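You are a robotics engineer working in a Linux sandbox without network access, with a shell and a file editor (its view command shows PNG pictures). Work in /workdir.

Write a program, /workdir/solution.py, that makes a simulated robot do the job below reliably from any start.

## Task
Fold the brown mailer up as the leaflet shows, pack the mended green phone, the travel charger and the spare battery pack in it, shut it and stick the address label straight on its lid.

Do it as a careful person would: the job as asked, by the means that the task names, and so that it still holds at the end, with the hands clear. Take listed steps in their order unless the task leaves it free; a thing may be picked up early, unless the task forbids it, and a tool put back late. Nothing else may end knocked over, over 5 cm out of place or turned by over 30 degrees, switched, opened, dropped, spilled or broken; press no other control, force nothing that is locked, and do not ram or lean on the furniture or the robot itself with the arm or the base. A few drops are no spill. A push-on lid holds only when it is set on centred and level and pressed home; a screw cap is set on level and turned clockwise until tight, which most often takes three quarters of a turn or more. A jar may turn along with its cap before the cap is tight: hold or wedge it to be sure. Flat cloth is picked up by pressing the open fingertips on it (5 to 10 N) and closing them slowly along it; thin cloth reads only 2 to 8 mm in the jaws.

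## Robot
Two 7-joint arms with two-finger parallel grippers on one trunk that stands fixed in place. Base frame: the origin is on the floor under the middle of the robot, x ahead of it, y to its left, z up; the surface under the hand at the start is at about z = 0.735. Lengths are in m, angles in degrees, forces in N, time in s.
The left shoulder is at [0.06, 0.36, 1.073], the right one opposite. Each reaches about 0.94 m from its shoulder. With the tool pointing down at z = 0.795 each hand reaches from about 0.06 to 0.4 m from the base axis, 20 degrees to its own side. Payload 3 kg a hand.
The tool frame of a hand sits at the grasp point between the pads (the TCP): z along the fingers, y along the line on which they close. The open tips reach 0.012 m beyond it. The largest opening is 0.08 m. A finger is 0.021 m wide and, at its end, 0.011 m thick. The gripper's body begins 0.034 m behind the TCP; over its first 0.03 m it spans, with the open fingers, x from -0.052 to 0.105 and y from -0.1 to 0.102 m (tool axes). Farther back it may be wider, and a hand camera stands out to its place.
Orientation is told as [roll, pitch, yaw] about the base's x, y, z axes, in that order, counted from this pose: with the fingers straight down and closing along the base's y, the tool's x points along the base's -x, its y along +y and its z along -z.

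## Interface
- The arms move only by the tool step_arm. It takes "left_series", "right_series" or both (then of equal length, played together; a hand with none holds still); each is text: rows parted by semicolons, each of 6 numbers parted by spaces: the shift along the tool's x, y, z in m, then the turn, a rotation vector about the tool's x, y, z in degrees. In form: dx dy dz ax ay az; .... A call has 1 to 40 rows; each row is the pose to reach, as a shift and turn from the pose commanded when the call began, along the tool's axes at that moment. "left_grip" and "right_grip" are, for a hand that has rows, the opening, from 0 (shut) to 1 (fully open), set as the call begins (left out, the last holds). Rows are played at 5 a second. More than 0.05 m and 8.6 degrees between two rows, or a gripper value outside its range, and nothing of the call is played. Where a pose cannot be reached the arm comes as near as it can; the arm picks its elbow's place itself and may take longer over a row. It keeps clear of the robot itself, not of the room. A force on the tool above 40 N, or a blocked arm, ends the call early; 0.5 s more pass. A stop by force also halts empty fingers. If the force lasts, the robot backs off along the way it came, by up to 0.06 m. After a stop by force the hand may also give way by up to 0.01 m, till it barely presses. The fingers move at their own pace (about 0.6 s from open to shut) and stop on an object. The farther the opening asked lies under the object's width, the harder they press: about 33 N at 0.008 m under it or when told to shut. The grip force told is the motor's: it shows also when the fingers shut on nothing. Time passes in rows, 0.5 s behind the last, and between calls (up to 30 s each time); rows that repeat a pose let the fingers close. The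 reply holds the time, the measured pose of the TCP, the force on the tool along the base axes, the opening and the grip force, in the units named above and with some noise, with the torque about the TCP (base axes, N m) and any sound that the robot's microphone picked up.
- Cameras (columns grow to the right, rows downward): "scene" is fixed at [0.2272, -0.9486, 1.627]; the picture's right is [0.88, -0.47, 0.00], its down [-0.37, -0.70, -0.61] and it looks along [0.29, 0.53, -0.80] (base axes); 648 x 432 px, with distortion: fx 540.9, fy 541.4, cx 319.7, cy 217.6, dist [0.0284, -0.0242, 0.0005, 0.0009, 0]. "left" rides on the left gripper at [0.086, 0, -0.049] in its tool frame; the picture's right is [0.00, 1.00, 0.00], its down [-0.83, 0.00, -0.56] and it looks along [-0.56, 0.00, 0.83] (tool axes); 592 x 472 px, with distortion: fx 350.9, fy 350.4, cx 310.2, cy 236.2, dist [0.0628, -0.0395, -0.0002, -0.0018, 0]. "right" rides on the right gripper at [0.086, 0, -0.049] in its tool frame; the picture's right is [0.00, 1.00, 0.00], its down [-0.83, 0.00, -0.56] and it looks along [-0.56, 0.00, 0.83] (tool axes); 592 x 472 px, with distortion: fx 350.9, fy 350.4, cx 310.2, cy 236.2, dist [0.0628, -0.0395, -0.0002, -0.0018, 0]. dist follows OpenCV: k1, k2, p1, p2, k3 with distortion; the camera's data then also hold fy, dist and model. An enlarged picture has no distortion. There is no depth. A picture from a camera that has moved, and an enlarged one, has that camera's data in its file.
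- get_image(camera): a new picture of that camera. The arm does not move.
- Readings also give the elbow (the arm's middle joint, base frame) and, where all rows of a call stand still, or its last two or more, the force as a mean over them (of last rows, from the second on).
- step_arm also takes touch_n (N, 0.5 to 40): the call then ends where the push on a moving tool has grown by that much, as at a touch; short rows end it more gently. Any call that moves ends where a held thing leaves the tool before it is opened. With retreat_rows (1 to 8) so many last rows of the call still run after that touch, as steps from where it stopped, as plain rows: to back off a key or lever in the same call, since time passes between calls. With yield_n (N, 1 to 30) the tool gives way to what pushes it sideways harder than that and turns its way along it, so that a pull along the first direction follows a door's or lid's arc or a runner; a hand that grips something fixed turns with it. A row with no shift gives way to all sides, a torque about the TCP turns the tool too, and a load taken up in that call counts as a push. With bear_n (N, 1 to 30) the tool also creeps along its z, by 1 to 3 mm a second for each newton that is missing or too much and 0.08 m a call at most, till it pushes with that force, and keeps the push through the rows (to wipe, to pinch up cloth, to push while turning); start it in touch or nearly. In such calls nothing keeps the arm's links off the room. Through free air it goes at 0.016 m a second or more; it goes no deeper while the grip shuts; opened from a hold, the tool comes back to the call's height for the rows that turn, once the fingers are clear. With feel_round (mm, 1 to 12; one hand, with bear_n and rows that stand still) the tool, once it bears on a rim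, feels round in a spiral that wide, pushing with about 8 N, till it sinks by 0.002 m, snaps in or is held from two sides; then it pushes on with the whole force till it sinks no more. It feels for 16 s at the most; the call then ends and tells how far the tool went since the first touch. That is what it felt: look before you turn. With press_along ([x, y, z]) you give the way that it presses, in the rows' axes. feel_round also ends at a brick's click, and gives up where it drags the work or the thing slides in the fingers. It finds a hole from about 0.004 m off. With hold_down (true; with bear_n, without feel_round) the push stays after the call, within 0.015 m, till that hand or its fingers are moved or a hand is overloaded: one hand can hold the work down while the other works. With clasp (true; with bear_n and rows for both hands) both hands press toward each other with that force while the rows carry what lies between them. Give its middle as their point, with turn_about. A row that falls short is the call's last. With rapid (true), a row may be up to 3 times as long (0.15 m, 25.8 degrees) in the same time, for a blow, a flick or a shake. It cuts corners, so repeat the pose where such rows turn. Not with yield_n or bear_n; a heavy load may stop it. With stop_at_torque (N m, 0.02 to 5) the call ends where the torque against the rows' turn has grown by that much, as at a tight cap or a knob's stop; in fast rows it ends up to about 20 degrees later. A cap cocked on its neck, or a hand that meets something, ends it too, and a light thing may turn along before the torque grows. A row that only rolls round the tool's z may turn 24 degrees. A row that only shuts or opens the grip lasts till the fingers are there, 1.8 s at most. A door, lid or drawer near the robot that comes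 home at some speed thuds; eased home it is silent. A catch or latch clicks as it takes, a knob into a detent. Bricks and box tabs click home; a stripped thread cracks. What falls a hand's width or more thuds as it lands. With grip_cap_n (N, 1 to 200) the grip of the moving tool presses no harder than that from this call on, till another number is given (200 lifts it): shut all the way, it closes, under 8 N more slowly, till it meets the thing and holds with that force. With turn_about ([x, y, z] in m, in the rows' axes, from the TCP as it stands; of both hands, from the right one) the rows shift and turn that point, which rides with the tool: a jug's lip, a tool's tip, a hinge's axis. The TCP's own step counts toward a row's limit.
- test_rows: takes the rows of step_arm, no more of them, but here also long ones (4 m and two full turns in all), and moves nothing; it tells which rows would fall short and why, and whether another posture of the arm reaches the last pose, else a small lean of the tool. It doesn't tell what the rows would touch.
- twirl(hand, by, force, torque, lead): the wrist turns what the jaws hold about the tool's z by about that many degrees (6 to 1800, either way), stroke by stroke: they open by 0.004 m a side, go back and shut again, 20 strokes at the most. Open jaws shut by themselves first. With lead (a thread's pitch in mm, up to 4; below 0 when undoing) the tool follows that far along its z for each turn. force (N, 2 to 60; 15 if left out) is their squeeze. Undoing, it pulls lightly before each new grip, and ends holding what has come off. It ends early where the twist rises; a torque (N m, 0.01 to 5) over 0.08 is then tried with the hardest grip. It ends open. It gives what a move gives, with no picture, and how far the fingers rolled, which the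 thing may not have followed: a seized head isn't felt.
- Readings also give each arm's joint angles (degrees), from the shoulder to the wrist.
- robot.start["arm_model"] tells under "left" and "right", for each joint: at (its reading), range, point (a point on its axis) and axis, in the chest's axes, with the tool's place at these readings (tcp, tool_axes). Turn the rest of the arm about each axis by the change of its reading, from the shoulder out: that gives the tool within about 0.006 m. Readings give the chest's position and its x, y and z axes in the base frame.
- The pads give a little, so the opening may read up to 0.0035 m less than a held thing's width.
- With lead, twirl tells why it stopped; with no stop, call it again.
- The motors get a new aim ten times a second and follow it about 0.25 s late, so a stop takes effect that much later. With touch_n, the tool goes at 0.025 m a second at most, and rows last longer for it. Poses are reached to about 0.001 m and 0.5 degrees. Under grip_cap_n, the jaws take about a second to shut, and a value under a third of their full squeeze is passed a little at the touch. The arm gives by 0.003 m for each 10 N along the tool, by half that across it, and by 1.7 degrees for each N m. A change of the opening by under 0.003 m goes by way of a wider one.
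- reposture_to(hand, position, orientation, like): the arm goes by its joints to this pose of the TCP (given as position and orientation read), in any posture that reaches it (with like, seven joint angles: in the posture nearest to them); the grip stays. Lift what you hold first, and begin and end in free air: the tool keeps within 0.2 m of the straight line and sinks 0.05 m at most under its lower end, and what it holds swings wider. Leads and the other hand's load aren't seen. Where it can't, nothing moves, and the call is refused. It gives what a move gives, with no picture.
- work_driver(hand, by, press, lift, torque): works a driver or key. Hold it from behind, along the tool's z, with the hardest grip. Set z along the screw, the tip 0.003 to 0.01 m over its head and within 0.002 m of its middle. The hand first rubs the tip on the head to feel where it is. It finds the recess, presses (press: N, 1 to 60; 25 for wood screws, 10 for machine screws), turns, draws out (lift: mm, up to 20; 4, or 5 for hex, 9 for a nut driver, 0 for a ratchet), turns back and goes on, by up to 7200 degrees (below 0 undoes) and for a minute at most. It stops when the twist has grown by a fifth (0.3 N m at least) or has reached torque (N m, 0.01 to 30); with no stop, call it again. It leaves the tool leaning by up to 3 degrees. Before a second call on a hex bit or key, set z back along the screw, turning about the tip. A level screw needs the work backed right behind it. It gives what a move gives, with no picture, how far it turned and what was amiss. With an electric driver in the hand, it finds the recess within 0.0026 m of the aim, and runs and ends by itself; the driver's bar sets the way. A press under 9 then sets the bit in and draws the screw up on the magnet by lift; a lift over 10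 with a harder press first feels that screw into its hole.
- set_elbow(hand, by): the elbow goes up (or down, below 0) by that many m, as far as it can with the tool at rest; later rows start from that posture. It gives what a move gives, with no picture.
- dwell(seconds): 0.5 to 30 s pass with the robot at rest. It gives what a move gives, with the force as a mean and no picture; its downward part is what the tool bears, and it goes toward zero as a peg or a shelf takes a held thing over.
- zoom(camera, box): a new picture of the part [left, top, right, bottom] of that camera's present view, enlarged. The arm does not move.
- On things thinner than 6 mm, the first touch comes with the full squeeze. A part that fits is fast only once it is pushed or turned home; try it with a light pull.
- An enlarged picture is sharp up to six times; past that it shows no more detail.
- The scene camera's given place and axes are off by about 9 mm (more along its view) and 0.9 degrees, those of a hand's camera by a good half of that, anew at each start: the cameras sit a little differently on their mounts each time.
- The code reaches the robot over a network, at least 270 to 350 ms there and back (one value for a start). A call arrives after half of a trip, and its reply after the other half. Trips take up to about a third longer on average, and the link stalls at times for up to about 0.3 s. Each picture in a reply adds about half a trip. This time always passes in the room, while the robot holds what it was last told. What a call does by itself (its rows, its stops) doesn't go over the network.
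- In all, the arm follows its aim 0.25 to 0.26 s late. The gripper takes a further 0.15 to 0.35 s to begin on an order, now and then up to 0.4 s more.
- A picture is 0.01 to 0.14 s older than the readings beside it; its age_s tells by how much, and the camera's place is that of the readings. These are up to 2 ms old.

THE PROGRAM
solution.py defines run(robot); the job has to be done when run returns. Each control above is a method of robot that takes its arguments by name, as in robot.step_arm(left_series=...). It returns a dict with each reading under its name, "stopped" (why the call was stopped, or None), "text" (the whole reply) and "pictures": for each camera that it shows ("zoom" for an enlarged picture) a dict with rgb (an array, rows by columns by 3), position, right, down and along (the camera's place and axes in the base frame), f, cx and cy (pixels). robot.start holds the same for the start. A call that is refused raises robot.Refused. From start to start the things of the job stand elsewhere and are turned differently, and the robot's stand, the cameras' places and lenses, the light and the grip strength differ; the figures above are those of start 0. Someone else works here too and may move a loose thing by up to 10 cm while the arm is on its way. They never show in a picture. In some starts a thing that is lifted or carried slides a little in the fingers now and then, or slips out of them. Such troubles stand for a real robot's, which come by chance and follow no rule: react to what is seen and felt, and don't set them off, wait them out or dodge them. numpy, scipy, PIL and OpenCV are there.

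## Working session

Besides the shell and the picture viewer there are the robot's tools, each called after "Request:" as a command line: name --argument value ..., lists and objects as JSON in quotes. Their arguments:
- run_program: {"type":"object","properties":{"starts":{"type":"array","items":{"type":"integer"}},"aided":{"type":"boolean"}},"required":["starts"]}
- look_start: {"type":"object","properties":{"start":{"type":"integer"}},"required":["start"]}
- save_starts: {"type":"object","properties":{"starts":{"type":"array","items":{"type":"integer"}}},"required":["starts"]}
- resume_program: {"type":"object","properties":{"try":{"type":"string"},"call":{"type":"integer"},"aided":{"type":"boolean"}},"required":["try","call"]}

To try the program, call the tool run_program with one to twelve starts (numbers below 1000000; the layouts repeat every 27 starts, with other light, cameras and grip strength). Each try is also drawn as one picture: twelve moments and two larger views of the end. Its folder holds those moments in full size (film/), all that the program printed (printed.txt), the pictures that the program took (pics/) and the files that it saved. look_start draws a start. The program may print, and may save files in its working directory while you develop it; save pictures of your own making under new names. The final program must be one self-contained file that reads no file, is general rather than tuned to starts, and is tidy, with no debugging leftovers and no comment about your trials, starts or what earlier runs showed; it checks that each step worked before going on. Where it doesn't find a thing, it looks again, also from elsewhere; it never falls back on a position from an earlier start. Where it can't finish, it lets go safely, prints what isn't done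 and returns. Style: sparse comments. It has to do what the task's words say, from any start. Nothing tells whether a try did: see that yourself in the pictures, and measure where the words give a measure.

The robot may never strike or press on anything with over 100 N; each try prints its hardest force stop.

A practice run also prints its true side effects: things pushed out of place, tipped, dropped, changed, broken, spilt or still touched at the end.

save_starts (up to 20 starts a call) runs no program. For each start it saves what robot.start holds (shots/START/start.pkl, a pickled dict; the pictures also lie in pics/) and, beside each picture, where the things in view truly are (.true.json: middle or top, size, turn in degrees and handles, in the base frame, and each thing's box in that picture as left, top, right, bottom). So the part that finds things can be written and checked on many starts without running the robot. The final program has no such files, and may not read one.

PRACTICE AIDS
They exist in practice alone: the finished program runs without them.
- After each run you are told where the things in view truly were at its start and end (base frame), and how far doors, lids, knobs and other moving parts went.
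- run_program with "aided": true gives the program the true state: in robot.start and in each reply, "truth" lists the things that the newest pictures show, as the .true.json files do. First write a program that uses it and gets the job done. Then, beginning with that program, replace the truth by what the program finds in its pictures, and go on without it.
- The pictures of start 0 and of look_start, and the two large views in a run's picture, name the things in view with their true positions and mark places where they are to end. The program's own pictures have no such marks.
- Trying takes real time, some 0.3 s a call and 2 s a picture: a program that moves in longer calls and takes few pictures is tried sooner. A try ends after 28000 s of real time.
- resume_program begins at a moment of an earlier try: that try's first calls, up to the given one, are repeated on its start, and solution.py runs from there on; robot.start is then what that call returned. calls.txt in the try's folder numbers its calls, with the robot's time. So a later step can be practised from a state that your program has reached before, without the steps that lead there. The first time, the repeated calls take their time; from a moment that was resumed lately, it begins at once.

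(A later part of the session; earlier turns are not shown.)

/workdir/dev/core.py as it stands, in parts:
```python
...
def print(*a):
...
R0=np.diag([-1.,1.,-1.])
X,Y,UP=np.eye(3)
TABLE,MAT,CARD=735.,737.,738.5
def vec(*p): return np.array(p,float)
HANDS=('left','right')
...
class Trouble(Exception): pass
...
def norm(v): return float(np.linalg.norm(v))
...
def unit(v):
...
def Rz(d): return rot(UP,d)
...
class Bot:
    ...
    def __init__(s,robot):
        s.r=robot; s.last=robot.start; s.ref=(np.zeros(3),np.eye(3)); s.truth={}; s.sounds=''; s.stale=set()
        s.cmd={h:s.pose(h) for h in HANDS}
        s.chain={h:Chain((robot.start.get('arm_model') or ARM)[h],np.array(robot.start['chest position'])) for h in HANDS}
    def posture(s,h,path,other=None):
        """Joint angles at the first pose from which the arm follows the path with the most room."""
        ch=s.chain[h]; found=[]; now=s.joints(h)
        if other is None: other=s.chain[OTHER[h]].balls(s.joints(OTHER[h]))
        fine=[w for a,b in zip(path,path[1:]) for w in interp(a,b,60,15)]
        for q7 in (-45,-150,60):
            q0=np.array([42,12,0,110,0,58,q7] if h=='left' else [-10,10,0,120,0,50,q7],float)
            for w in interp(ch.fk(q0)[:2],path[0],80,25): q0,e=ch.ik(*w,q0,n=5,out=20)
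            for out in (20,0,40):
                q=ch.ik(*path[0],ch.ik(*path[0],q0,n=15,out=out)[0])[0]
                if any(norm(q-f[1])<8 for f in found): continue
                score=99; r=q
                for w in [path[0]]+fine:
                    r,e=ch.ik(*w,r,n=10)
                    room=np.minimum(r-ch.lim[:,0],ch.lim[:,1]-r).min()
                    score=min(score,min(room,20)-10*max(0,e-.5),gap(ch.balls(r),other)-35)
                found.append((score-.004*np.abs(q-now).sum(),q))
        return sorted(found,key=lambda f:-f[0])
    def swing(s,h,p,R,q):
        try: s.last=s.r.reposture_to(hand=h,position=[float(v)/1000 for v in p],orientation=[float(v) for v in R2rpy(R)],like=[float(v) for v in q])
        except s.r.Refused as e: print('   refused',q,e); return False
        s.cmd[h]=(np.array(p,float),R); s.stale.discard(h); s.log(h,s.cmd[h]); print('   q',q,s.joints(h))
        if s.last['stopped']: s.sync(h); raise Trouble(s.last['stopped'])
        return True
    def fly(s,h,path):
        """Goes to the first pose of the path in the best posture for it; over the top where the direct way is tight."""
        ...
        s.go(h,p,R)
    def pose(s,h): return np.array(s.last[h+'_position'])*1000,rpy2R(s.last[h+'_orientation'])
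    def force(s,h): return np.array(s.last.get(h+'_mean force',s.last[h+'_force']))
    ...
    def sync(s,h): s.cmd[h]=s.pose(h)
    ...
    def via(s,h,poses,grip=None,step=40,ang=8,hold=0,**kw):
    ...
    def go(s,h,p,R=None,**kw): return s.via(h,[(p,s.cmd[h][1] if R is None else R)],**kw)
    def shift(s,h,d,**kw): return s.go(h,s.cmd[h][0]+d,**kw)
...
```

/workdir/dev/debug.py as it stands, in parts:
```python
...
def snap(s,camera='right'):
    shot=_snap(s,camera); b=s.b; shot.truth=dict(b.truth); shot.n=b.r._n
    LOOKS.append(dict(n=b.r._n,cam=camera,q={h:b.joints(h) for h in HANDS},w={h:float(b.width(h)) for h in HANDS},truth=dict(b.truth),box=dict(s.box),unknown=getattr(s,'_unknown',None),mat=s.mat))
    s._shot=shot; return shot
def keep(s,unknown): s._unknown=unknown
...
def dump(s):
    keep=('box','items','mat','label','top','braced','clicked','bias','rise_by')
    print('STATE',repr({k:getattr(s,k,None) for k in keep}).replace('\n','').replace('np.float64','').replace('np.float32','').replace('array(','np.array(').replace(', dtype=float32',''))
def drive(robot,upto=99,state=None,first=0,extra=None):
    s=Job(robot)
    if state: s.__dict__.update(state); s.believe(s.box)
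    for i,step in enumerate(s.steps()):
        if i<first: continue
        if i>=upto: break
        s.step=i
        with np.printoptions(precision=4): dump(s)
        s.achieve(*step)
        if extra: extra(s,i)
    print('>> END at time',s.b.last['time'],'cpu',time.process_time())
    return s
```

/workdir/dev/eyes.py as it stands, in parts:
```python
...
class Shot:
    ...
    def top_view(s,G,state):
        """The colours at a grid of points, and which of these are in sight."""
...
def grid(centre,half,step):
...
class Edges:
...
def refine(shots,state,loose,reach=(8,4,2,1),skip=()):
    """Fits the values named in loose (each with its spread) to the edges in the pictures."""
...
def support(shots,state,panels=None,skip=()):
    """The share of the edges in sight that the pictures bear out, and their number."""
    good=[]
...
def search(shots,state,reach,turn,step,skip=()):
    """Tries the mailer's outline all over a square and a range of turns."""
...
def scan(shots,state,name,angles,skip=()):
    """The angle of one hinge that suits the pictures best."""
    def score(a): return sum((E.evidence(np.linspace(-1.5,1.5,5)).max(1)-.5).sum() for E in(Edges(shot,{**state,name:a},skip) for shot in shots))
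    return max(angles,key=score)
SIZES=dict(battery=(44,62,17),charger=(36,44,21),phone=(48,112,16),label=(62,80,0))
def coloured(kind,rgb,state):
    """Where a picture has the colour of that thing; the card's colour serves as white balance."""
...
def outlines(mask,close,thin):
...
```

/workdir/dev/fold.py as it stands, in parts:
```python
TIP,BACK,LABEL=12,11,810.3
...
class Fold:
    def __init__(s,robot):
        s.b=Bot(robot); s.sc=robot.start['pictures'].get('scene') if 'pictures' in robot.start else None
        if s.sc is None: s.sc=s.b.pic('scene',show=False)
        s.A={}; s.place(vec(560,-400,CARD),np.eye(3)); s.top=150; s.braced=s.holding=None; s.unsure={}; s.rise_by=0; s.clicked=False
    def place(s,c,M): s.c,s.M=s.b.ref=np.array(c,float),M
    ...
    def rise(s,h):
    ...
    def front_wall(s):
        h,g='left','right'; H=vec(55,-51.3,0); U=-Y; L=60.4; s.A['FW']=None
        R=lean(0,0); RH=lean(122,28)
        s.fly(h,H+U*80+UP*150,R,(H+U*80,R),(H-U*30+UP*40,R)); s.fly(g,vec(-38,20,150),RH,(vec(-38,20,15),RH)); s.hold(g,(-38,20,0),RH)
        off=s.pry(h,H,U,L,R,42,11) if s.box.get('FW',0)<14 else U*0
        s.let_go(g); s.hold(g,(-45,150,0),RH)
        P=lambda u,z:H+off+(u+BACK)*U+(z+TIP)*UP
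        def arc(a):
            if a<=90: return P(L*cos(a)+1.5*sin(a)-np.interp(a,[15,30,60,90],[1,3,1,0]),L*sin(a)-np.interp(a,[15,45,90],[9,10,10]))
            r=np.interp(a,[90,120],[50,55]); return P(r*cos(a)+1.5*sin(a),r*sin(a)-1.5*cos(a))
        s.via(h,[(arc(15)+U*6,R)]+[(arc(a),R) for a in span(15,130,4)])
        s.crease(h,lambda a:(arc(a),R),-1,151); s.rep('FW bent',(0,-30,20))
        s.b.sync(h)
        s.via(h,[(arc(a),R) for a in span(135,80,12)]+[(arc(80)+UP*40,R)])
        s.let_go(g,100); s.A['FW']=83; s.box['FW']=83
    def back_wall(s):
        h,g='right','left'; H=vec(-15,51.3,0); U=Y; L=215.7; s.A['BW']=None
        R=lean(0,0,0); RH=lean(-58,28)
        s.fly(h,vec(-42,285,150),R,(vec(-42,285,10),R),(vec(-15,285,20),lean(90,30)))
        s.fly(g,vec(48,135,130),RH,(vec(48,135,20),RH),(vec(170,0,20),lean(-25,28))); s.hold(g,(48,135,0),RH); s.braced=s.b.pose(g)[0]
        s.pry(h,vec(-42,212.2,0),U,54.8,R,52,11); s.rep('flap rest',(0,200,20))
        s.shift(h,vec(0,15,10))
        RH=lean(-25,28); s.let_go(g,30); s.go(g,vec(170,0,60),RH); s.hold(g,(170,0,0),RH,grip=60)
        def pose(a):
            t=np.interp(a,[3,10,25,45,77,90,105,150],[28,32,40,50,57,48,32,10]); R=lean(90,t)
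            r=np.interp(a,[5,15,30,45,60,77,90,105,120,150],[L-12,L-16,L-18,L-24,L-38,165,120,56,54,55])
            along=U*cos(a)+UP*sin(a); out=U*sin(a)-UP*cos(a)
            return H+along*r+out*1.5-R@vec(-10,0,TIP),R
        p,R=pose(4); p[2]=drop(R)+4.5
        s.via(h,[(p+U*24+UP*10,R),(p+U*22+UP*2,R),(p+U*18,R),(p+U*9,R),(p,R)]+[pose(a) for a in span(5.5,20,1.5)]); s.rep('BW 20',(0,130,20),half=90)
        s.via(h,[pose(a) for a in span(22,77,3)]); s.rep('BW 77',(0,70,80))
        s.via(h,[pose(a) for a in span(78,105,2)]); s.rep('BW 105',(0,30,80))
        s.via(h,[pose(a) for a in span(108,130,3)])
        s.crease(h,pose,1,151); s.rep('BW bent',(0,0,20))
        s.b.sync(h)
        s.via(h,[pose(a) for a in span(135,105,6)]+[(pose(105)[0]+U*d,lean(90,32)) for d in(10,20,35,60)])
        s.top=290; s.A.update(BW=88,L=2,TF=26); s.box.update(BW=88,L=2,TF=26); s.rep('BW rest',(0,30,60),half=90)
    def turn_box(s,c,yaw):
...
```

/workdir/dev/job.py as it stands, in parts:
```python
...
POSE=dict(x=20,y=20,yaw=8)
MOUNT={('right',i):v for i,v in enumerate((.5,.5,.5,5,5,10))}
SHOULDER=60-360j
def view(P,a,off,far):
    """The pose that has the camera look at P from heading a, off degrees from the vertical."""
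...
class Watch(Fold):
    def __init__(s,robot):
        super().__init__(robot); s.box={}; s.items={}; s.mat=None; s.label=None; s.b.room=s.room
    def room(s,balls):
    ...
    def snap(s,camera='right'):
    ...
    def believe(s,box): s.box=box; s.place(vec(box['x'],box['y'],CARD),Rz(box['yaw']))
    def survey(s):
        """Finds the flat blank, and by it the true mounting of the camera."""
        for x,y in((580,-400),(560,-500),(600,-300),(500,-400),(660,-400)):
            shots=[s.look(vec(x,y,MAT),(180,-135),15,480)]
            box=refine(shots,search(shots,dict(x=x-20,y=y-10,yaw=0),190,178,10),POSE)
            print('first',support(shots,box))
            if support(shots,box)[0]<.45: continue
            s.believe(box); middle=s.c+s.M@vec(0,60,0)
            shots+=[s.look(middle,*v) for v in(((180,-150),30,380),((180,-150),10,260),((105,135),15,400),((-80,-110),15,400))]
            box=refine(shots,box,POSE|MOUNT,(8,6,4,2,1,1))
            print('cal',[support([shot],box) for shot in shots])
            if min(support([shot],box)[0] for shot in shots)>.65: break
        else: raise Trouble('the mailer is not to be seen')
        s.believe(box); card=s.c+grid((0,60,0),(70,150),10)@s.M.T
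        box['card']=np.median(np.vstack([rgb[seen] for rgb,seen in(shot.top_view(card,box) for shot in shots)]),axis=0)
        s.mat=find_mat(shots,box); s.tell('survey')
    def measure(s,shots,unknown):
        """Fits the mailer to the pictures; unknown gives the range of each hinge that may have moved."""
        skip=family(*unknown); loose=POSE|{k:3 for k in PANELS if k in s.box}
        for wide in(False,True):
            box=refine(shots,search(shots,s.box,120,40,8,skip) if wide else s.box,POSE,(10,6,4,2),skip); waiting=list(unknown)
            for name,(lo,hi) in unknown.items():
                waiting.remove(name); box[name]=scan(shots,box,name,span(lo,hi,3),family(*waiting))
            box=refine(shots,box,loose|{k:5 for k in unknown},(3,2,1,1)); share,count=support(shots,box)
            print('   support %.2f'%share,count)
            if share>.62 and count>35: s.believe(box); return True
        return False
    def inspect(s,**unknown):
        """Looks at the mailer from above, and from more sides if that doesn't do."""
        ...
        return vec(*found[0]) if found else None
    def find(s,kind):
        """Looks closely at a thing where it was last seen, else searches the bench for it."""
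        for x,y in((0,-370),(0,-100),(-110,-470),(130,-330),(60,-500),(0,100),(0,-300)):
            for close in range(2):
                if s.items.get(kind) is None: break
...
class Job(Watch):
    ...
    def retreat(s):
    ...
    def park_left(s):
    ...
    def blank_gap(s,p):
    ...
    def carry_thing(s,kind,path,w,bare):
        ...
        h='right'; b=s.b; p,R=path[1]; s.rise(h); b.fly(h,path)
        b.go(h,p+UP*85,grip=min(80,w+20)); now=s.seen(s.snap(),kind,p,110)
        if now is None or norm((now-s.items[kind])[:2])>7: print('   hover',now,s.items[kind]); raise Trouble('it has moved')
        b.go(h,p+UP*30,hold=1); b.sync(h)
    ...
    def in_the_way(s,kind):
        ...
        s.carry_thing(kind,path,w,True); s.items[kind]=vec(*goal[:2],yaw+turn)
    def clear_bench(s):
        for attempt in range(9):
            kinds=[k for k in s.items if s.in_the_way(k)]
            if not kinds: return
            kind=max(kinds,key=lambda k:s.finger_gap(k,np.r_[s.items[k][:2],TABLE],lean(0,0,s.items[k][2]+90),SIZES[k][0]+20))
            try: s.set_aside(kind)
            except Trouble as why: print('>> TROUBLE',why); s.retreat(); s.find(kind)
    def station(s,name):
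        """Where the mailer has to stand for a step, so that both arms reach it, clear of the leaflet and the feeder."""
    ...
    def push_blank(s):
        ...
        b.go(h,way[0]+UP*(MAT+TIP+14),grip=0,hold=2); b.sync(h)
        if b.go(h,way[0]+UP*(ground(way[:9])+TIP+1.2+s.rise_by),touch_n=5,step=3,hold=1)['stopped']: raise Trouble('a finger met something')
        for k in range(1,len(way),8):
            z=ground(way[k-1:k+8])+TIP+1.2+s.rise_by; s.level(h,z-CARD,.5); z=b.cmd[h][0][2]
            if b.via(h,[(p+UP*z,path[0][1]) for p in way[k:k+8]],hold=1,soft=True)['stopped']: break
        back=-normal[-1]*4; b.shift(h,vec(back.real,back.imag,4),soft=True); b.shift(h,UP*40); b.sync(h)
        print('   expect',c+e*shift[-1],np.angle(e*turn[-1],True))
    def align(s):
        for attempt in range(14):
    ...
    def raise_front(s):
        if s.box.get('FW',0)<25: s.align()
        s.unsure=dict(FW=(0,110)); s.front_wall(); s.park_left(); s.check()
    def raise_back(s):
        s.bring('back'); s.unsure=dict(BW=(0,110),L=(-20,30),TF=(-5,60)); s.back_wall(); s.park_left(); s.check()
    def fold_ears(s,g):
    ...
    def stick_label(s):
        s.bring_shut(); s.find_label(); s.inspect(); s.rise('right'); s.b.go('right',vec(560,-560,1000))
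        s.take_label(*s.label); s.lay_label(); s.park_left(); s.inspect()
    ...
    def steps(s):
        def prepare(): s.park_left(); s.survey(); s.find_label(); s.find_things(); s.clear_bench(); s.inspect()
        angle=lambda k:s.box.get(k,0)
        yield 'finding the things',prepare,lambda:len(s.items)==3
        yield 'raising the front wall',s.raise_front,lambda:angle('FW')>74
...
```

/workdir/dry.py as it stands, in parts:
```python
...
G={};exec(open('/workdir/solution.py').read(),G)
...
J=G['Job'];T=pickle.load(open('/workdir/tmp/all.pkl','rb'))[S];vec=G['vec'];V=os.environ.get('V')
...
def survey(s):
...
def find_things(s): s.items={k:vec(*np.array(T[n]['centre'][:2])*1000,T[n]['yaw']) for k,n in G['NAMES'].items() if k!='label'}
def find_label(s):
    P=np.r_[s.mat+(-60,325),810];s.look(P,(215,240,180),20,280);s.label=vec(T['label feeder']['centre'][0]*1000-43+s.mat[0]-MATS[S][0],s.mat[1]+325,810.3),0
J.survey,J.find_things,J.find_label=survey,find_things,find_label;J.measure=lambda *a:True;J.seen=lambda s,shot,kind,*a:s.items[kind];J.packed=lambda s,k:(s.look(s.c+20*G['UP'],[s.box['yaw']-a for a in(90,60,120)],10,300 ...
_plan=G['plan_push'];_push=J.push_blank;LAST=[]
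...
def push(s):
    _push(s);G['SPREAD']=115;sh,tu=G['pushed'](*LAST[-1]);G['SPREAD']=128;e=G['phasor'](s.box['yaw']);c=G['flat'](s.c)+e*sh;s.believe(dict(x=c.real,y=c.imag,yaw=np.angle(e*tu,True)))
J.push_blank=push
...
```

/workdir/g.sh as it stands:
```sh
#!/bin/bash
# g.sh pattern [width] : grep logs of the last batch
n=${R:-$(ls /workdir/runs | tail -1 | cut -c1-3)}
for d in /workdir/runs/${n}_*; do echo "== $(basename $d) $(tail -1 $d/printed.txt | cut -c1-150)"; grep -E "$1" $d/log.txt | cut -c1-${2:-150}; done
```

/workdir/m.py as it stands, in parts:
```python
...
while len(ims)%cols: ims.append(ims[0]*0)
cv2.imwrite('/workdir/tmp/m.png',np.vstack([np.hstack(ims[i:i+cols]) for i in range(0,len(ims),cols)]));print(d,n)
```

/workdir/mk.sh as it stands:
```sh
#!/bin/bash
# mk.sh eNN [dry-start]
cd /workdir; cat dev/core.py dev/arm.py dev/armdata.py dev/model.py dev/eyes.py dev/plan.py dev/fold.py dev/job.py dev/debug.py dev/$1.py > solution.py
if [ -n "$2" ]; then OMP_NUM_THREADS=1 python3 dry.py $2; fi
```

```bash
cd /workdir; python3 - <<'E'
import re
def sub(f,*pairs):
    s=open(f).read()
    for a,b in pairs:
        assert a in s,(f,a); s=s.replace(a,b)
    open(f,'w').write(s)
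sub('dev/plan.py',("45j,128","45j,140"))
sub('dev/core.py',("s.cmd={h:s.pose(h) for h in HANDS}","s.offset={h:np.zeros(3) for h in HANDS}; s.cmd={h:s.pose(h) for h in HANDS}"),
 ("position=[float(v)/1000 for v in p],orientation","position=[float(v)/1000 for v in p+s.offset[h]],orientation"),
 ("return np.array(s.last[h+'_position'])*1000,","return np.array(s.last[h+'_position'])*1000-s.offset[h],"))
sub('dev/eyes.py',("    return max(angles,key=score)","    return max(angles,key=lambda a:score(a)-min(abs(a-state.get(name,0)),30)*.08)"))
sub('dev/job.py',
 ("MOUNT={('right',i):v for i,v in enumerate((.5,.5,.5,5,5,10))}","MOUNT={h:{(h,i):v for i,v in enumerate((.5,.5,.5,5,5,10))} for h in HANDS}"),
 ("POSE|MOUNT,","POSE|MOUNT['right'],"),
 ("    def measure(s,shots,unknown):",'''    def match_arms(s):
        """The two arms read their places a little differently: finds by how much."""
        b=s.b; to=vec(60,360,CARD)-s.c; P=s.c+unit(to)*max(60,norm(to)-690); shots=[]; s.park_right()
        for a,far in((125,380),(125,230),(60,300),(190,300),(-130,330)):
            pose=view(P,a,26,far)
            if b.posture('left',[pose])[0][0]>0: b.fly('left',[pose]); shots.append(s.snap('left'))
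        box=refine(shots,s.box,POSE|MOUNT['left'],(8,6,4,2,1,1)); offset=vec(box['x'],box['y'],CARD)-s.c
        print('>> LEFT',len(shots),offset,support(shots,box))
        if len(shots)>2 and norm(offset)<7: b.offset['left']=offset; b.sync('left')
        s.matched=True
    def park_right(s): s.rise('right'); s.b.fly('right',[(vec(480,-600,1050),R0)])
    def measure(s,shots,unknown):'''),
 ("s.box={}; s.items={};","s.box={}; s.matched=False; s.items={};"),
 ("""        for wide in(False,True):
            box=refine(shots,search(shots,s.box,120,40,8,skip) if wide else s.box,POSE,(10,6,4,2),skip)""","""        for reach,turn in((0,0),(48,20),(152,60)):
            box=refine(shots,search(shots,s.box,reach,turn,8,skip) if reach else s.box,POSE,(10,6,4,2),skip)"""),
 ("""grip=min(80,w+20)); now=s.seen(s.snap(),kind,p,110)
        if now is None or norm((now-s.items[kind])[:2])>7: print('   hover',now,s.items[kind]); raise Trouble('it has moved')""",
  """grip=min(80,w+20))
        if not s.still_there(kind): raise Trouble('it has moved')"""),
 ("    def find(s,kind):",'''    def still_there(s,kind):
        x,y,yaw=s.items[kind]; w,l,high=SIZES[kind]
        rgb,seen=s.snap().top_view(vec(x,y,TABLE+high+2)+grid((0,0,0),(w/2+12,l/2+12),1)@Rz(yaw).T,s.box)
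        mask=np.zeros(seen.shape,np.uint8); cv2.drawContours(mask,outlines(coloured(kind,rgb,s.box)|~seen,11,5),-1,1,-1)
        print('   hover %.2f'%mask[14:-14,14:-14].mean(),'%.2f'%seen[14:-14,14:-14].mean())
        return mask[14:-14,14:-14].mean()>.8
    def find(s,kind):'''),
 ("""        if b.go(h,way[0]+UP*(ground(way[:9])+TIP+1.2+s.rise_by),touch_n=5,step=3,hold=1)['stopped']: raise Trouble('a finger met something')
""","""        z=ground(way[:9])+TIP+1.2
        if b.go(h,way[0]+UP*z,touch_n=5,step=3,hold=1)['stopped'] and b.pose(h)[0][2]>z+1: raise Trouble('a finger met something')
"""),
 ("+TIP+1.2+s.rise_by;","+TIP+1.2;"),
 ("            if b.via(h,[(p+UP*z,path[0][1]) for p in way[k:k+8]],hold=1,soft=True)['stopped']: break\n",
  "            if b.via(h,[(p+UP*z,path[0][1]) for p in way[k:k+8]],hold=1,soft=True)['stopped']: break\n            now=c+e*shift[:k+8][-1]; s.believe({**s.box,'x':now.real,'y':now.imag,'yaw':np.angle(e*turn[:k+8][-1],True)})\n"),
 ("        print('   expect',c+e*shift[-1],np.angle(e*turn[-1],True))\n","        print('   expect',s.c[:2],'%.0f'%s.box['yaw'])\n"),
 ("        if s.box.get('FW',0)<25: s.align()\n        s.unsure=dict(FW=(0,110))","        if s.box.get('FW',0)<25: s.align()\n        if not s.matched: s.match_arms(); s.park_left(); s.inspect(); s.align()\n        s.unsure=dict(FW=(0,94))"),
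 ("BW=(0,110),L=(-20,30)","BW=(0,96),L=(-12,18)"),
 ("s.rise('right'); s.b.go('right',vec(560,-560,1000))","s.park_right()"),
 ("""        for attempt in range(9):
            kinds=[k for k in s.items if s.in_the_way(k)]
            if not kinds: return
""","""        for attempt in range(10):
            kinds=[k for k in s.items if s.in_the_way(k)]
            if not kinds: return
            kinds=[k for k in kinds if k!=failed] or kinds
"""),("    def clear_bench(s):\n","    def clear_bench(s):\n        failed=None\n"),
 ("s.retreat(); s.find(kind)\n","s.retreat(); s.find(kind); failed=kind\n        if any(s.blank_gap(p)<20 for p in s.items.values()): raise Trouble('a thing still lies on the mailer')\n"),
 ("def prepare(): s.park_left(); s.survey(); s.find_label(); s.find_things(); s.clear_bench(); s.inspect()","def prepare(): s.park_left(); s.survey(); s.find_label(); s.find_things(); s.clear_bench(); s.inspect(); s.ready=True"),
 ("lambda:len(s.items)==3","lambda:s.ready"),("s.matched=False;","s.matched=s.ready=False;"))
sub('dev/fold.py',("s.box['FW']=83","s.box.update(FW=85,LFE=-10,RFE=-10)"),("s.box.update(BW=88,L=2,TF=26)","s.box.update(BW=88,L=2,TF=26,LBE=-10,RBE=-10)"),(" s.rise_by=0;",""))
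sub('dev/debug.py',("'bias','rise_by')","'bias','matched'); s.off=s.b.offset['left']; keep+=('off',)"),("s.believe(s.box)\n","s.believe(s.box); s.b.offset['left']=s.off; s.b.sync('left')\n"))
sub('dry.py',("J.measure=lambda *a:True;","J.measure=J.still_there=lambda *a:True;G['refine']=lambda a,b,*c:b;G['support']=lambda *a:0;"),("    _push(s);G['SPREAD']=115;sh,tu=G['pushed'](*LAST[-1]);G['SPREAD']=128;e=G['phasor'](s.box['yaw']);c=G['flat'](s.c)+e*sh;s.believe(dict(x=c.real,y=c.imag,yaw=np.angle(e*tu,True)))","    _push(s)"),("'   plan'","'   plan','>> LEFT'"))
open('tmp/sub.py','w').write('''def sub(f,*pairs):
    f='/workdir/'+f; s=open(f).read()
    for a,b in pairs:
        assert a in s,(f,a); s=s.replace(a,b)
    open(f,'w').write(s)
''')
E
./mk.sh e26; (for s in 0 4; do OMP_NUM_THREADS=1 V=1 python3 dry.py $s 2>&1 | grep -v "STEP\|detour\|plan" & done; wait)
```

```text
103 >> LEFT 5 [0. 0. 0.] 0
!! step 5 call 270 ['right'] ik 0 gap 22 [-44  39  39 127  57   2 -93] 26 17
!! step 8 call 328 ['right'] ik 69 gap 388 [ -30  -14   31  132 -162  -31   74]
467 >> END at time 1173.7999999999995 cpu 99.339018242
0 dry gap 22 467 calls 1174 s cpu 100 pushes 4 ('p', 598, -850) ('c', 518, -750) ('b', 498, -930) room {(1, 'r', 'feed'): 7, (2, 'r', 'feed'): 9, (3, 'r', 'feed'): 6, (11, 'l', 'feed'): 7}
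86 >> LEFT 5 [0. 0. 0.] 0
!! step 1 call 90 ['right'] ik 0 gap 14 [-127   31  137  135  -19   78   22] 30 8
!! step 5 call 253 ['right'] ik 0 gap 22 [-48  40  43 130  57  -1 -95] 26 17
!! step 8 call 309 ['right'] ik 68 gap 388 [ -30  -14   31  132 -162  -31   74]
448 >> END at time 1125.7999999999993 cpu 108.722119563
4 dry gap 14 448 calls 1126 s cpu 109 pushes 5 ('c', 518, -900) ('b', 618, -820) room {(2, 'r', 'feed'): 1, (3, 'r', 'feed'): 1, (11, 'l', 'feed'): 3}
```

```bash
cd /workdir; python3 - <<'E'
import sys; sys.path.insert(0,'/workdir/tmp')
from sub import sub
sub('dev/core.py',("score-.004*np.abs(q-now).sum(),q","score-.004*np.abs(q-now).sum()-max(0,abs(q[4])-110)/6,q"))
E
./mk.sh e26
```

```text
(no output)
```

Request:
run_program --starts '[7,6,4]' --aided true

```text
start 7: the program crashed; ended at 1182 s after 585 calls; force stops 1, the hardest at 40 N; side effects: none; picture: runs/092_start7/film.png
truly, at the start (base frame, m): brown mailer middle [0.547, -0.282, 0.738], turned 132.0 degrees; mended green phone middle [0.558, -0.632, 0.743], turned 1.0 degrees; brown mailer inside top [0.544, -0.285, 0.74], turned 132.0 degrees; travel charger middle [0.399, -0.657, 0.745], turned 134.0 degrees; spare battery pack middle [0.644, -0.739, 0.743], turned 92.0 degrees; address label middle [0.466, 0.021, 0.81], turned -95.0 degrees; brown mailer right front ear middle [0.533, -0.145, 0.738], turned to -0.0 degrees (shut 90.0, open 0.0); label feeder middle [0.509, 0.017, 0.772], turned -95.0 degrees; brown mailer front wall middle [0.608, -0.228, 0.738], turned to 0.0 degrees (shut 90.0, open 0.0); brown mailer left lid wing middle [0.495, -0.468, 0.738], turned to 0.0 degrees (shut 90.0, open 0.0); brown mailer right outer wall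 middle [0.465, -0.189, 0.738], turned to -0.0 degrees (shut 90.0, open 0.0); brown mailer tuck flap middle [0.368, -0.441, 0.738], turned to -0.0 degrees (shut 90.0, open 0.0); brown mailer right wall top middle [0.442, -0.164, 0.738], turned to -0.0 degrees (shut 90.0, open 0.0); brown mailer lid middle [0.425, -0.39, 0.738], turned to -0.0 degrees (shut 90.0, open 0.0); brown mailer right inner wall middle [0.421, -0.139, 0.738], turned to -0.0 degrees (shut 90.0, open 0.0); brown mailer left back ear middle [0.561, -0.42, 0.738], turned to 0.0 degrees (shut 90.0, open 0.0)
truly, at the end (base frame, m): brown mailer middle [0.531, -0.358, 0.741], turned 75.0 degrees; mended green phone middle [0.395, -0.764, 0.743], turned 2.0 degrees; brown mailer inside top [0.527, -0.357, 0.742], turned 75.0 degrees; travel charger middle [0.509, -0.805, 0.745], turned 135.0 degrees; spare battery pack middle [0.644, -0.739, 0.743], turned 92.0 degrees; address label middle [0.466, 0.021, 0.81], turned -95.0 degrees; brown mailer tuck flap middle [0.482, -0.34, 0.926], turned to 25.6 degrees (shut 90.0, open 0.0); brown mailer lid middle [0.475, -0.34, 0.852], turned to 1.2 degrees (shut 90.0, open 0.0); brown mailer left lid wing middle [0.447, -0.441, 0.854], turned to 0.9 degrees (shut 90.0, open 0.0); brown mailer right lid wing middle [0.502, -0.239, 0.849], turned to 0.7 degrees (shut 90.0, open 0.0); brown mailer front wall middle [0.587, -0.373, 0.77], turned to 77.9 degrees (shut 90.0, open 0.0); brown mailer left front ear middle [0.541, -0.456, 0.776], turned to 82.9 degrees (shut 90.0, open 0.0); brown mailer back wall middle [0.479, -0.343, 0.771], turned to 85.4 degrees (shut 90.0, open 0.0); brown mailer left back ear middle [0.476, -0.44, 0.774], turned to 80.2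 degrees (shut 90.0, open 0.0); thumb nut middle [0.465, 0.225, 0.744], turned 90.0 degrees; thumb nut middle [0.39, 0.225, 0.744], turned 90.0 degrees
truly, parts that move: brown mailer right front ear turns from 90 (shut) to 0 (open) degrees: -0 at the start, -26.8 to 0.1 on the way, -9.3 at the end; brown mailer front wall turns from 90 (shut) to 0 (open) degrees: 0 at the start, -0.1 to 148.4 on the way, 77.9 at the end; brown mailer left lid wing turns from 90 (shut) to 0 (open) degrees: 0 at the start, 0 to 1.4 on the way, 0.9 at the end; brown mailer right outer wall turns from 90 (shut) to 0 (open) degrees: -0 at the start, -4.8 to 4.8 on the way, 1.5 at the end; brown mailer tuck flap turns from 90 (shut) to 0 (open) degrees: -0 at the start, -0 to 54.1 on the way, 25.6 at the end; brown mailer right wall top turns from 90 (shut) to 0 (open) degrees: -0 at the start, -1.4 to 7.2 on the way, -0.2 at the end; brown mailer lid turns from 90 (shut) to 0 (open) degrees: -0 at the start, -5.6 to 10.9 on the way, 1.2 at the end; brown mailer right inner wall turns from 90 (shut) to 0 (open) degrees: -0 at the start, -0.3 to 7.4 on the way, 0.2 at the end
Traceback (most recent call last):
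  File "solution.py", line 1129, in run
    def run(robot): drive(robot)
                    ~~~~~^^^^^^^
  File "solution.py", line 1125, in drive
    s.achieve(*step)
    ~~~~~~~~~^^^^^^^
  File "solution.py", line 889, in achieve
    raise Trouble(what)
<run_path>.Trouble: locking the left wall

start 6: the program crashed; ended at 1523 s after 791 calls; force stops 0; side effects: pk box left side is still touched; pk box left roll is still touched; picture: runs/092_start6/film.png
truly, at the start (base frame, m): brown mailer middle [0.633, -0.465, 0.739], turned 160.0 degrees; mended green phone middle [0.483, -0.638, 0.747], turned -170.0 degrees; brown mailer inside top [0.631, -0.468, 0.741], turned 160.0 degrees; travel charger middle [0.7, -0.617, 0.751], turned 77.0 degrees; spare battery pack middle [0.836, -0.61, 0.743], turned -79.0 degrees; address label middle [0.619, 0.02, 0.81], turned -88.0 degrees; brown mailer right back ear middle [0.5, -0.502, 0.739], turned to -0.0 degrees (shut 90.0, open 0.0); brown mailer right lid wing middle [0.479, -0.582, 0.738], turned to 0.2 degrees (shut 90.0, open 0.0); brown mailer right inner wall middle [0.453, -0.4, 0.739], turned to -0.0 degrees (shut 90.0, open 0.0); brown mailer right wall top middle [0.484, -0.411, 0.739], turned to -0.0 degrees (shut 90.0, open 0.0); brown mailer right outer wall middle [0.516, -0.423, 0.739], turned to -0.2 degrees (shut 90.0, open 0.0); brown mailer lid middle [0.578, -0.617, 0.738], turned to -0.3 degrees (shut 90.0, open 0.0); brown mailer back wall middle [0.605, -0.542, 0.739], turned to -0.5 degrees (shut 90.0, open 0.0); label feeder middle [0.662, 0.021, 0.772], turned -88.0 degrees; brown mailer tuck flap middle [0.552, -0.69, 0.737], turned to 0.4 degrees (shut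 90.0, open 0.0); brown mailer right front ear middle [0.554, -0.351, 0.74], turned to -0.0 degrees (shut 90.0, open 0.0)
truly, at the end (base frame, m): brown mailer middle [0.6, -0.397, 0.739], turned -80.0 degrees; mended green phone middle [0.506, -0.881, 0.743], turned -170.0 degrees; brown mailer inside top [0.604, -0.397, 0.74], turned -80.0 degrees; travel charger middle [0.684, -0.759, 0.745], turned 76.0 degrees; spare battery pack middle [0.607, -0.841, 0.743], turned -79.0 degrees; address label middle [0.619, 0.02, 0.81], turned -88.0 degrees; brown mailer left wall top middle [0.585, -0.309, 0.8], turned to 83.2 degrees (shut 90.0, open 0.0); brown mailer left front ear middle [0.553, -0.314, 0.77], turned to 90.1 degrees (shut 90.0, open 0.0); brown mailer left inner wall middle [0.585, -0.312, 0.771], turned to 96.1 degrees (shut 90.0, open 0.0); brown mailer left outer wall middle [0.584, -0.305, 0.769], turned to 90.4 degrees (shut 90.0, open 0.0); brown mailer left back ear middle [0.617, -0.303, 0.77], turned to 90.0 degrees (shut 90.0, open 0.0); brown mailer front wall middle [0.545, -0.406, 0.769], turned to 83.1 degrees (shut 90.0, open 0.0); brown mailer left lid wing middle [0.646, -0.283, 0.849], turned to 0.1 degrees (shut 90.0, open 0.0); brown mailer tuck flap middle [0.659, -0.386, 0.924], turned to 25.4 degrees (shut 90.0, open 0.0); brown mailer back wall middle [0.654, -0.388, 0.769], turned to 83.3 degrees (shut 90.0, open 0.0); brown mailer lid middle [0.663, -0.386, 0.849], turned to 0.4 degrees (shut 90.0, open 0.0)
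truly, parts that move: brown mailer right back ear turns from 90 (shut) to 0 (open) degrees: -0 at the start, -41.4 to 158 on the way, 89.5 at the end; brown mailer right lid wing turns from 90 (shut) to 0 (open) degrees: 0.2 at the start, -24.1 to 0.6 on the way, -6 at the end; brown mailer right inner wall turns from 90 (shut) to 0 (open) degrees: -0 at the start, -0.2 to 1.3 on the way, 0.5 at the end; brown mailer right wall top turns from 90 (shut) to 0 (open) degrees: -0 at the start, -1.2 to 0.5 on the way, -0.6 at the end; brown mailer right outer wall turns from 90 (shut) to 0 (open) degrees: -0.2 at the start, -0.4 to 0.9 on the way, -0 at the end; brown mailer lid turns from 90 (shut) to 0 (open) degrees: -0.3 at the start, -6.5 to 12 on the way, 0.4 at the end; brown mailer back wall turns from 90 (shut) to 0 (open) degrees: -0.5 at the start, -0.5 to 152.4 on the way, 83.3 at the end; brown mailer tuck flap turns from 90 (shut) to 0 (open) degrees: 0.4 at the start, -1 to 53.5 on the way, 25.4 at the end
Traceback (most recent call last):
  File "solution.py", line 1129, in run
    def run(robot): drive(robot)
                    ~~~~~^^^^^^^
  File "solution.py", line 1125, in drive
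    s.achieve(*step)
    ~~~~~~~~~^^^^^^^
  File "solution.py", line 889, in achieve
    raise Trouble(what)
<run_path>.Trouble: folding the right ears in

start 4: the program crashed; ended at 782 s after 355 calls; force stops 0; side effects: pk box right inner is still touched; picture: runs/092_start4/film.png
truly, at the start (base frame, m): brown mailer middle [0.565, -0.37, 0.738], turned 103.0 degrees; mended green phone middle [0.402, -0.824, 0.743], turned -69.0 degrees; brown mailer inside top [0.562, -0.371, 0.74], turned 103.0 degrees; travel charger middle [0.458, -0.729, 0.745], turned -8.0 degrees; spare battery pack middle [0.55, -0.777, 0.743], turned 136.0 degrees; address label middle [0.473, -0.085, 0.81], turned -90.0 degrees; label feeder middle [0.516, -0.085, 0.772], turned -90.0 degrees; thumb nut middle [0.465, 0.055, 0.744], turned 90.0 degrees; brown mailer right inner wall middle [0.523, -0.184, 0.738], turned to -0.0 degrees (shut 90.0, open 0.0); brown mailer left lid wing middle [0.43, -0.508, 0.738], turned to 0.0 degrees (shut 90.0, open 0.0); thumb nut middle [0.39, 0.055, 0.744], turned 90.0 degrees; brown mailer left back ear middle [0.512, -0.498, 0.738], turned to 0.0 degrees (shut 90.0, open 0.0); brown mailer right wall top middle [0.53, -0.217, 0.738], turned to -0.0 degrees (shut 90.0, open 0.0); pressure plate middle [0.605, 0.07, 0.749], turned -90.0 degrees; brown mailer lid middle [0.407, -0.407, 0.738], turned to -0.0 degrees (shut 90.0, open 0.0); thumb nut middle [0.465, 0.125, 0.744], turned 90.0 degrees
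truly, at the end (base frame, m): brown mailer middle [0.547, -0.463, 0.739], turned 78.0 degrees; mended green phone middle [0.402, -0.824, 0.743], turned -69.0 degrees; brown mailer inside top [0.543, -0.463, 0.74], turned 78.0 degrees; travel charger middle [0.48, -0.93, 0.745], turned -8.0 degrees; spare battery pack middle [0.576, -0.857, 0.743], turned 135.0 degrees; address label middle [0.473, -0.085, 0.81], turned -90.0 degrees; brown mailer right wall top middle [0.58, -0.309, 0.738], turned to -1.2 degrees (shut 90.0, open 0.0); brown mailer right inner wall middle [0.587, -0.277, 0.738], turned to 1.4 degrees (shut 90.0, open 0.0); brown mailer right outer wall middle [0.573, -0.342, 0.739], turned to -0.0 degrees (shut 90.0, open 0.0); brown mailer right back ear middle [0.508, -0.341, 0.765], turned to -10.8 degrees (shut 90.0, open 0.0); brown mailer right front ear middle [0.634, -0.367, 0.765], turned to -10.2 degrees (shut 90.0, open 0.0); brown mailer right lid wing middle [0.49, -0.345, 0.846], turned to 0.6 degrees (shut 90.0, open 0.0); brown mailer tuck flap middle [0.461, -0.445, 0.92], turned to 26.5 degrees (shut 90.0, open 0.0); brown mailer back wall middle [0.489, -0.451, 0.768], turned to 74.4 degrees (shut 90.0, open 0.0); brown mailer front wall middle [0.607, -0.476, 0.767], turned to 71.3 degrees (shut 90.0, open 0.0); brown mailer lid middle [0.468, -0.447, 0.846], turned to 0.7 degrees (shut 90.0, open 0.0)
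truly, parts that move: brown mailer right inner wall turns from 90 (shut) to 0 (open) degrees: -0 at the start, -0.1 to 1.4 on the way, 1.4 at the end; brown mailer left lid wing turns from 90 (shut) to 0 (open) degrees: 0 at the start, 0 to 0.7 on the way, 0.7 at the end; brown mailer left back ear turns from 90 (shut) to 0 (open) degrees: 0 at the start, -27.8 to 148.3 on the way, 85.6 at the end; brown mailer right wall top turns from 90 (shut) to 0 (open) degrees: -0 at the start, -1.2 to 0.1 on the way, -1.2 at the end; brown mailer lid turns from 90 (shut) to 0 (open) degrees: -0 at the start, -4.5 to 10.2 on the way, 0.7 at the end; brown mailer back wall turns from 90 (shut) to 0 (open) degrees: -0 at the start, -0.1 to 148.7 on the way, 74.4 at the end; brown mailer left outer wall turns from 90 (shut) to 0 (open) degrees: -0 at the start, -1.7 to 0.3 on the way, 0 at the end; brown mailer tuck flap turns from 90 (shut) to 0 (open) degrees: -0 at the start, -0 to 54.9 on the way, 26.5 at the end
Traceback (most recent call last):
  File "solution.py", line 1129, in run
    def run(robot): drive(robot)
                    ~~~~~^^^^^^^
  File "solution.py", line 1125, in drive
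    s.achieve(*step)
    ~~~~~~~~~^^^^^^^
  File "solution.py", line 889, in achieve
    raise Trouble(what)
<run_path>.Trouble: folding the left ears in
```

```bash
cd /workdir; sed -i 's/^    return s$/    return s/' dev/debug.py; ./g.sh ">> (LEFT|TROUBLE|AGAIN|STEP|END)|>> SEE.*FW=|WRONG|hover|refused" 150 | sed -E 's/>> (SEE )?(inspect )?//; s/ +/ /g' | awk '/AGAIN/{n++} /^==/{n=0} n<2'
```

```text
== 092_start4 <run_path>.Trouble: folding the left ears in
STEP finding the things at time 0.0
 hover 0.98 1.00
TROUBLE missed
 hover 0.96 1.00
 refused [-114.7 40.5 119.8 136.8 -33. 77.7 25.3] it found no way there; nothing moved
STEP raising the front wall at time 166.9
LEFT 5 [-3.5 0.9 0. ] (0.9933184855233853, 898)
#185 [ 418.5 -370. ] 177.9 err [0.1 0.3] 0.2 FW=87/86
STEP raising the back wall at time 410.5
#197 [ 495.9 -278.5] 172.1 err [-0.3 0.1] 0.0 FW=85/84
#247 [ 496. -276.4] 172.6 err [-0. 0.2] 0.6 BW=86/86 FW=84/84 L=3/1 TF=24/26
STEP folding the left ears in at time 557.3
#260 [ 548.4 -465.1] 78.0 err [-0.6 0.5] 0.0 BW=81/81 FW=85/85 L=2/1
#271 [ 548.9 -464.9] 78.1 err [-0. 0.8] 0.2 BW=81/81 FW=85/85 L=1/1
#298 [ 548.9 -464.8] 78.2 err [-0.7 0.5] -0.2 BW=73/73 FW=86/71 L=0/1
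AGAIN folding the left ears in
#326 [ 549.3 -464.4] 78.2 err [-0.3 0.6] -0.1 BW=74/74 FW=86/71 L=1/1
== 092_start6 <run_path>.Trouble: folding the right ears in
STEP finding the things at time 0.0
 hover 0.98 1.00
 hover 0.69 1.00
TROUBLE it has moved
 hover 0.97 1.00
 hover 0.76 1.00
TROUBLE it has moved
 hover 0.73 1.00
TROUBLE it has moved
 hover 0.71 1.00
TROUBLE it has moved
 hover 0.74 1.00
TROUBLE it has moved
 hover 0.77 1.00
TROUBLE it has moved
 hover 0.77 1.00
TROUBLE it has moved
 hover 0.72 1.00
TROUBLE it has moved
TROUBLE a thing still lies on the mailer
AGAIN finding the things
 hover 0.73 1.00
TROUBLE it has moved
 hover 0.80 1.00
TROUBLE it has moved
 hover 0.79 1.00
TROUBLE it has moved
 hover 0.71 1.00
TROUBLE it has moved
 hover 0.73 1.00
TROUBLE it has moved
 hover 0.69 1.00
TROUBLE it has moved
 hover 0.76 1.00
TROUBLE it has moved
 hover 0.76 1.00
TROUBLE it has moved
 hover 0.75 1.00
TROUBLE it has moved
 hover 0.79 1.00
TROUBLE it has moved
TROUBLE a thing still lies on the mailer
== 092_start7 <run_path>.Trouble: locking the left wall
STEP finding the things at time 0.0
 hover 0.96 1.00
 hover 0.94 1.00
STEP raising the front wall at time 131.5
LEFT 5 [1. 1. 0.] (0.9979695431472081, 985)
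#188 [ 409.7 -259.8] -178.8 err [-0.4 0.4] 0.2 FW=86/86
STEP raising the back wall at time 396.8
#200 [ 491.1 -237.8] 171.8 err [0.1 0.8] -0.2 FW=85/84
#249 [ 490.2 -235.8] 172.5 err [0.2 0.4] 0.5 BW=86/87 FW=84/84 L=3/2 TF=24/25
STEP folding the left ears in at time 535.6
#262 [ 542.3 -367.4] 78.1 err [-0.5 0.8] 0.1 BW=86/79 FW=85/85 L=4/1
#273 [ 543.1 -367.9] 77.8 err [0.3 0.2] -0.3 BW=85/79 FW=85/85 L=4/1
WRONG BAD #300 [ 543.1 -367.9] 77.8 err [-0.3 0.2] -0.5 BW=85/71 FW=85/69 L=4/1
STEP locking the left wall at time 643.3
TROUBLE no click
#386 [ 534.8 -363.7] 76.2 err [-1.9 0.8] -0.8 BW=70/85 FW=76/77 L=0/1
AGAIN locking the left wall
WRONG BAD #397 [ 534.8 -363.7] 76.2 err [-2.2 0.8] -0.6 BW=70/85 FW=76/77 L=0/1
TROUBLE no click
#483 [ 531.9 -361.1] 75.5 err [-0.5 0.4] -0.5 BW=85/85 FW=78/78 L=1/1
```

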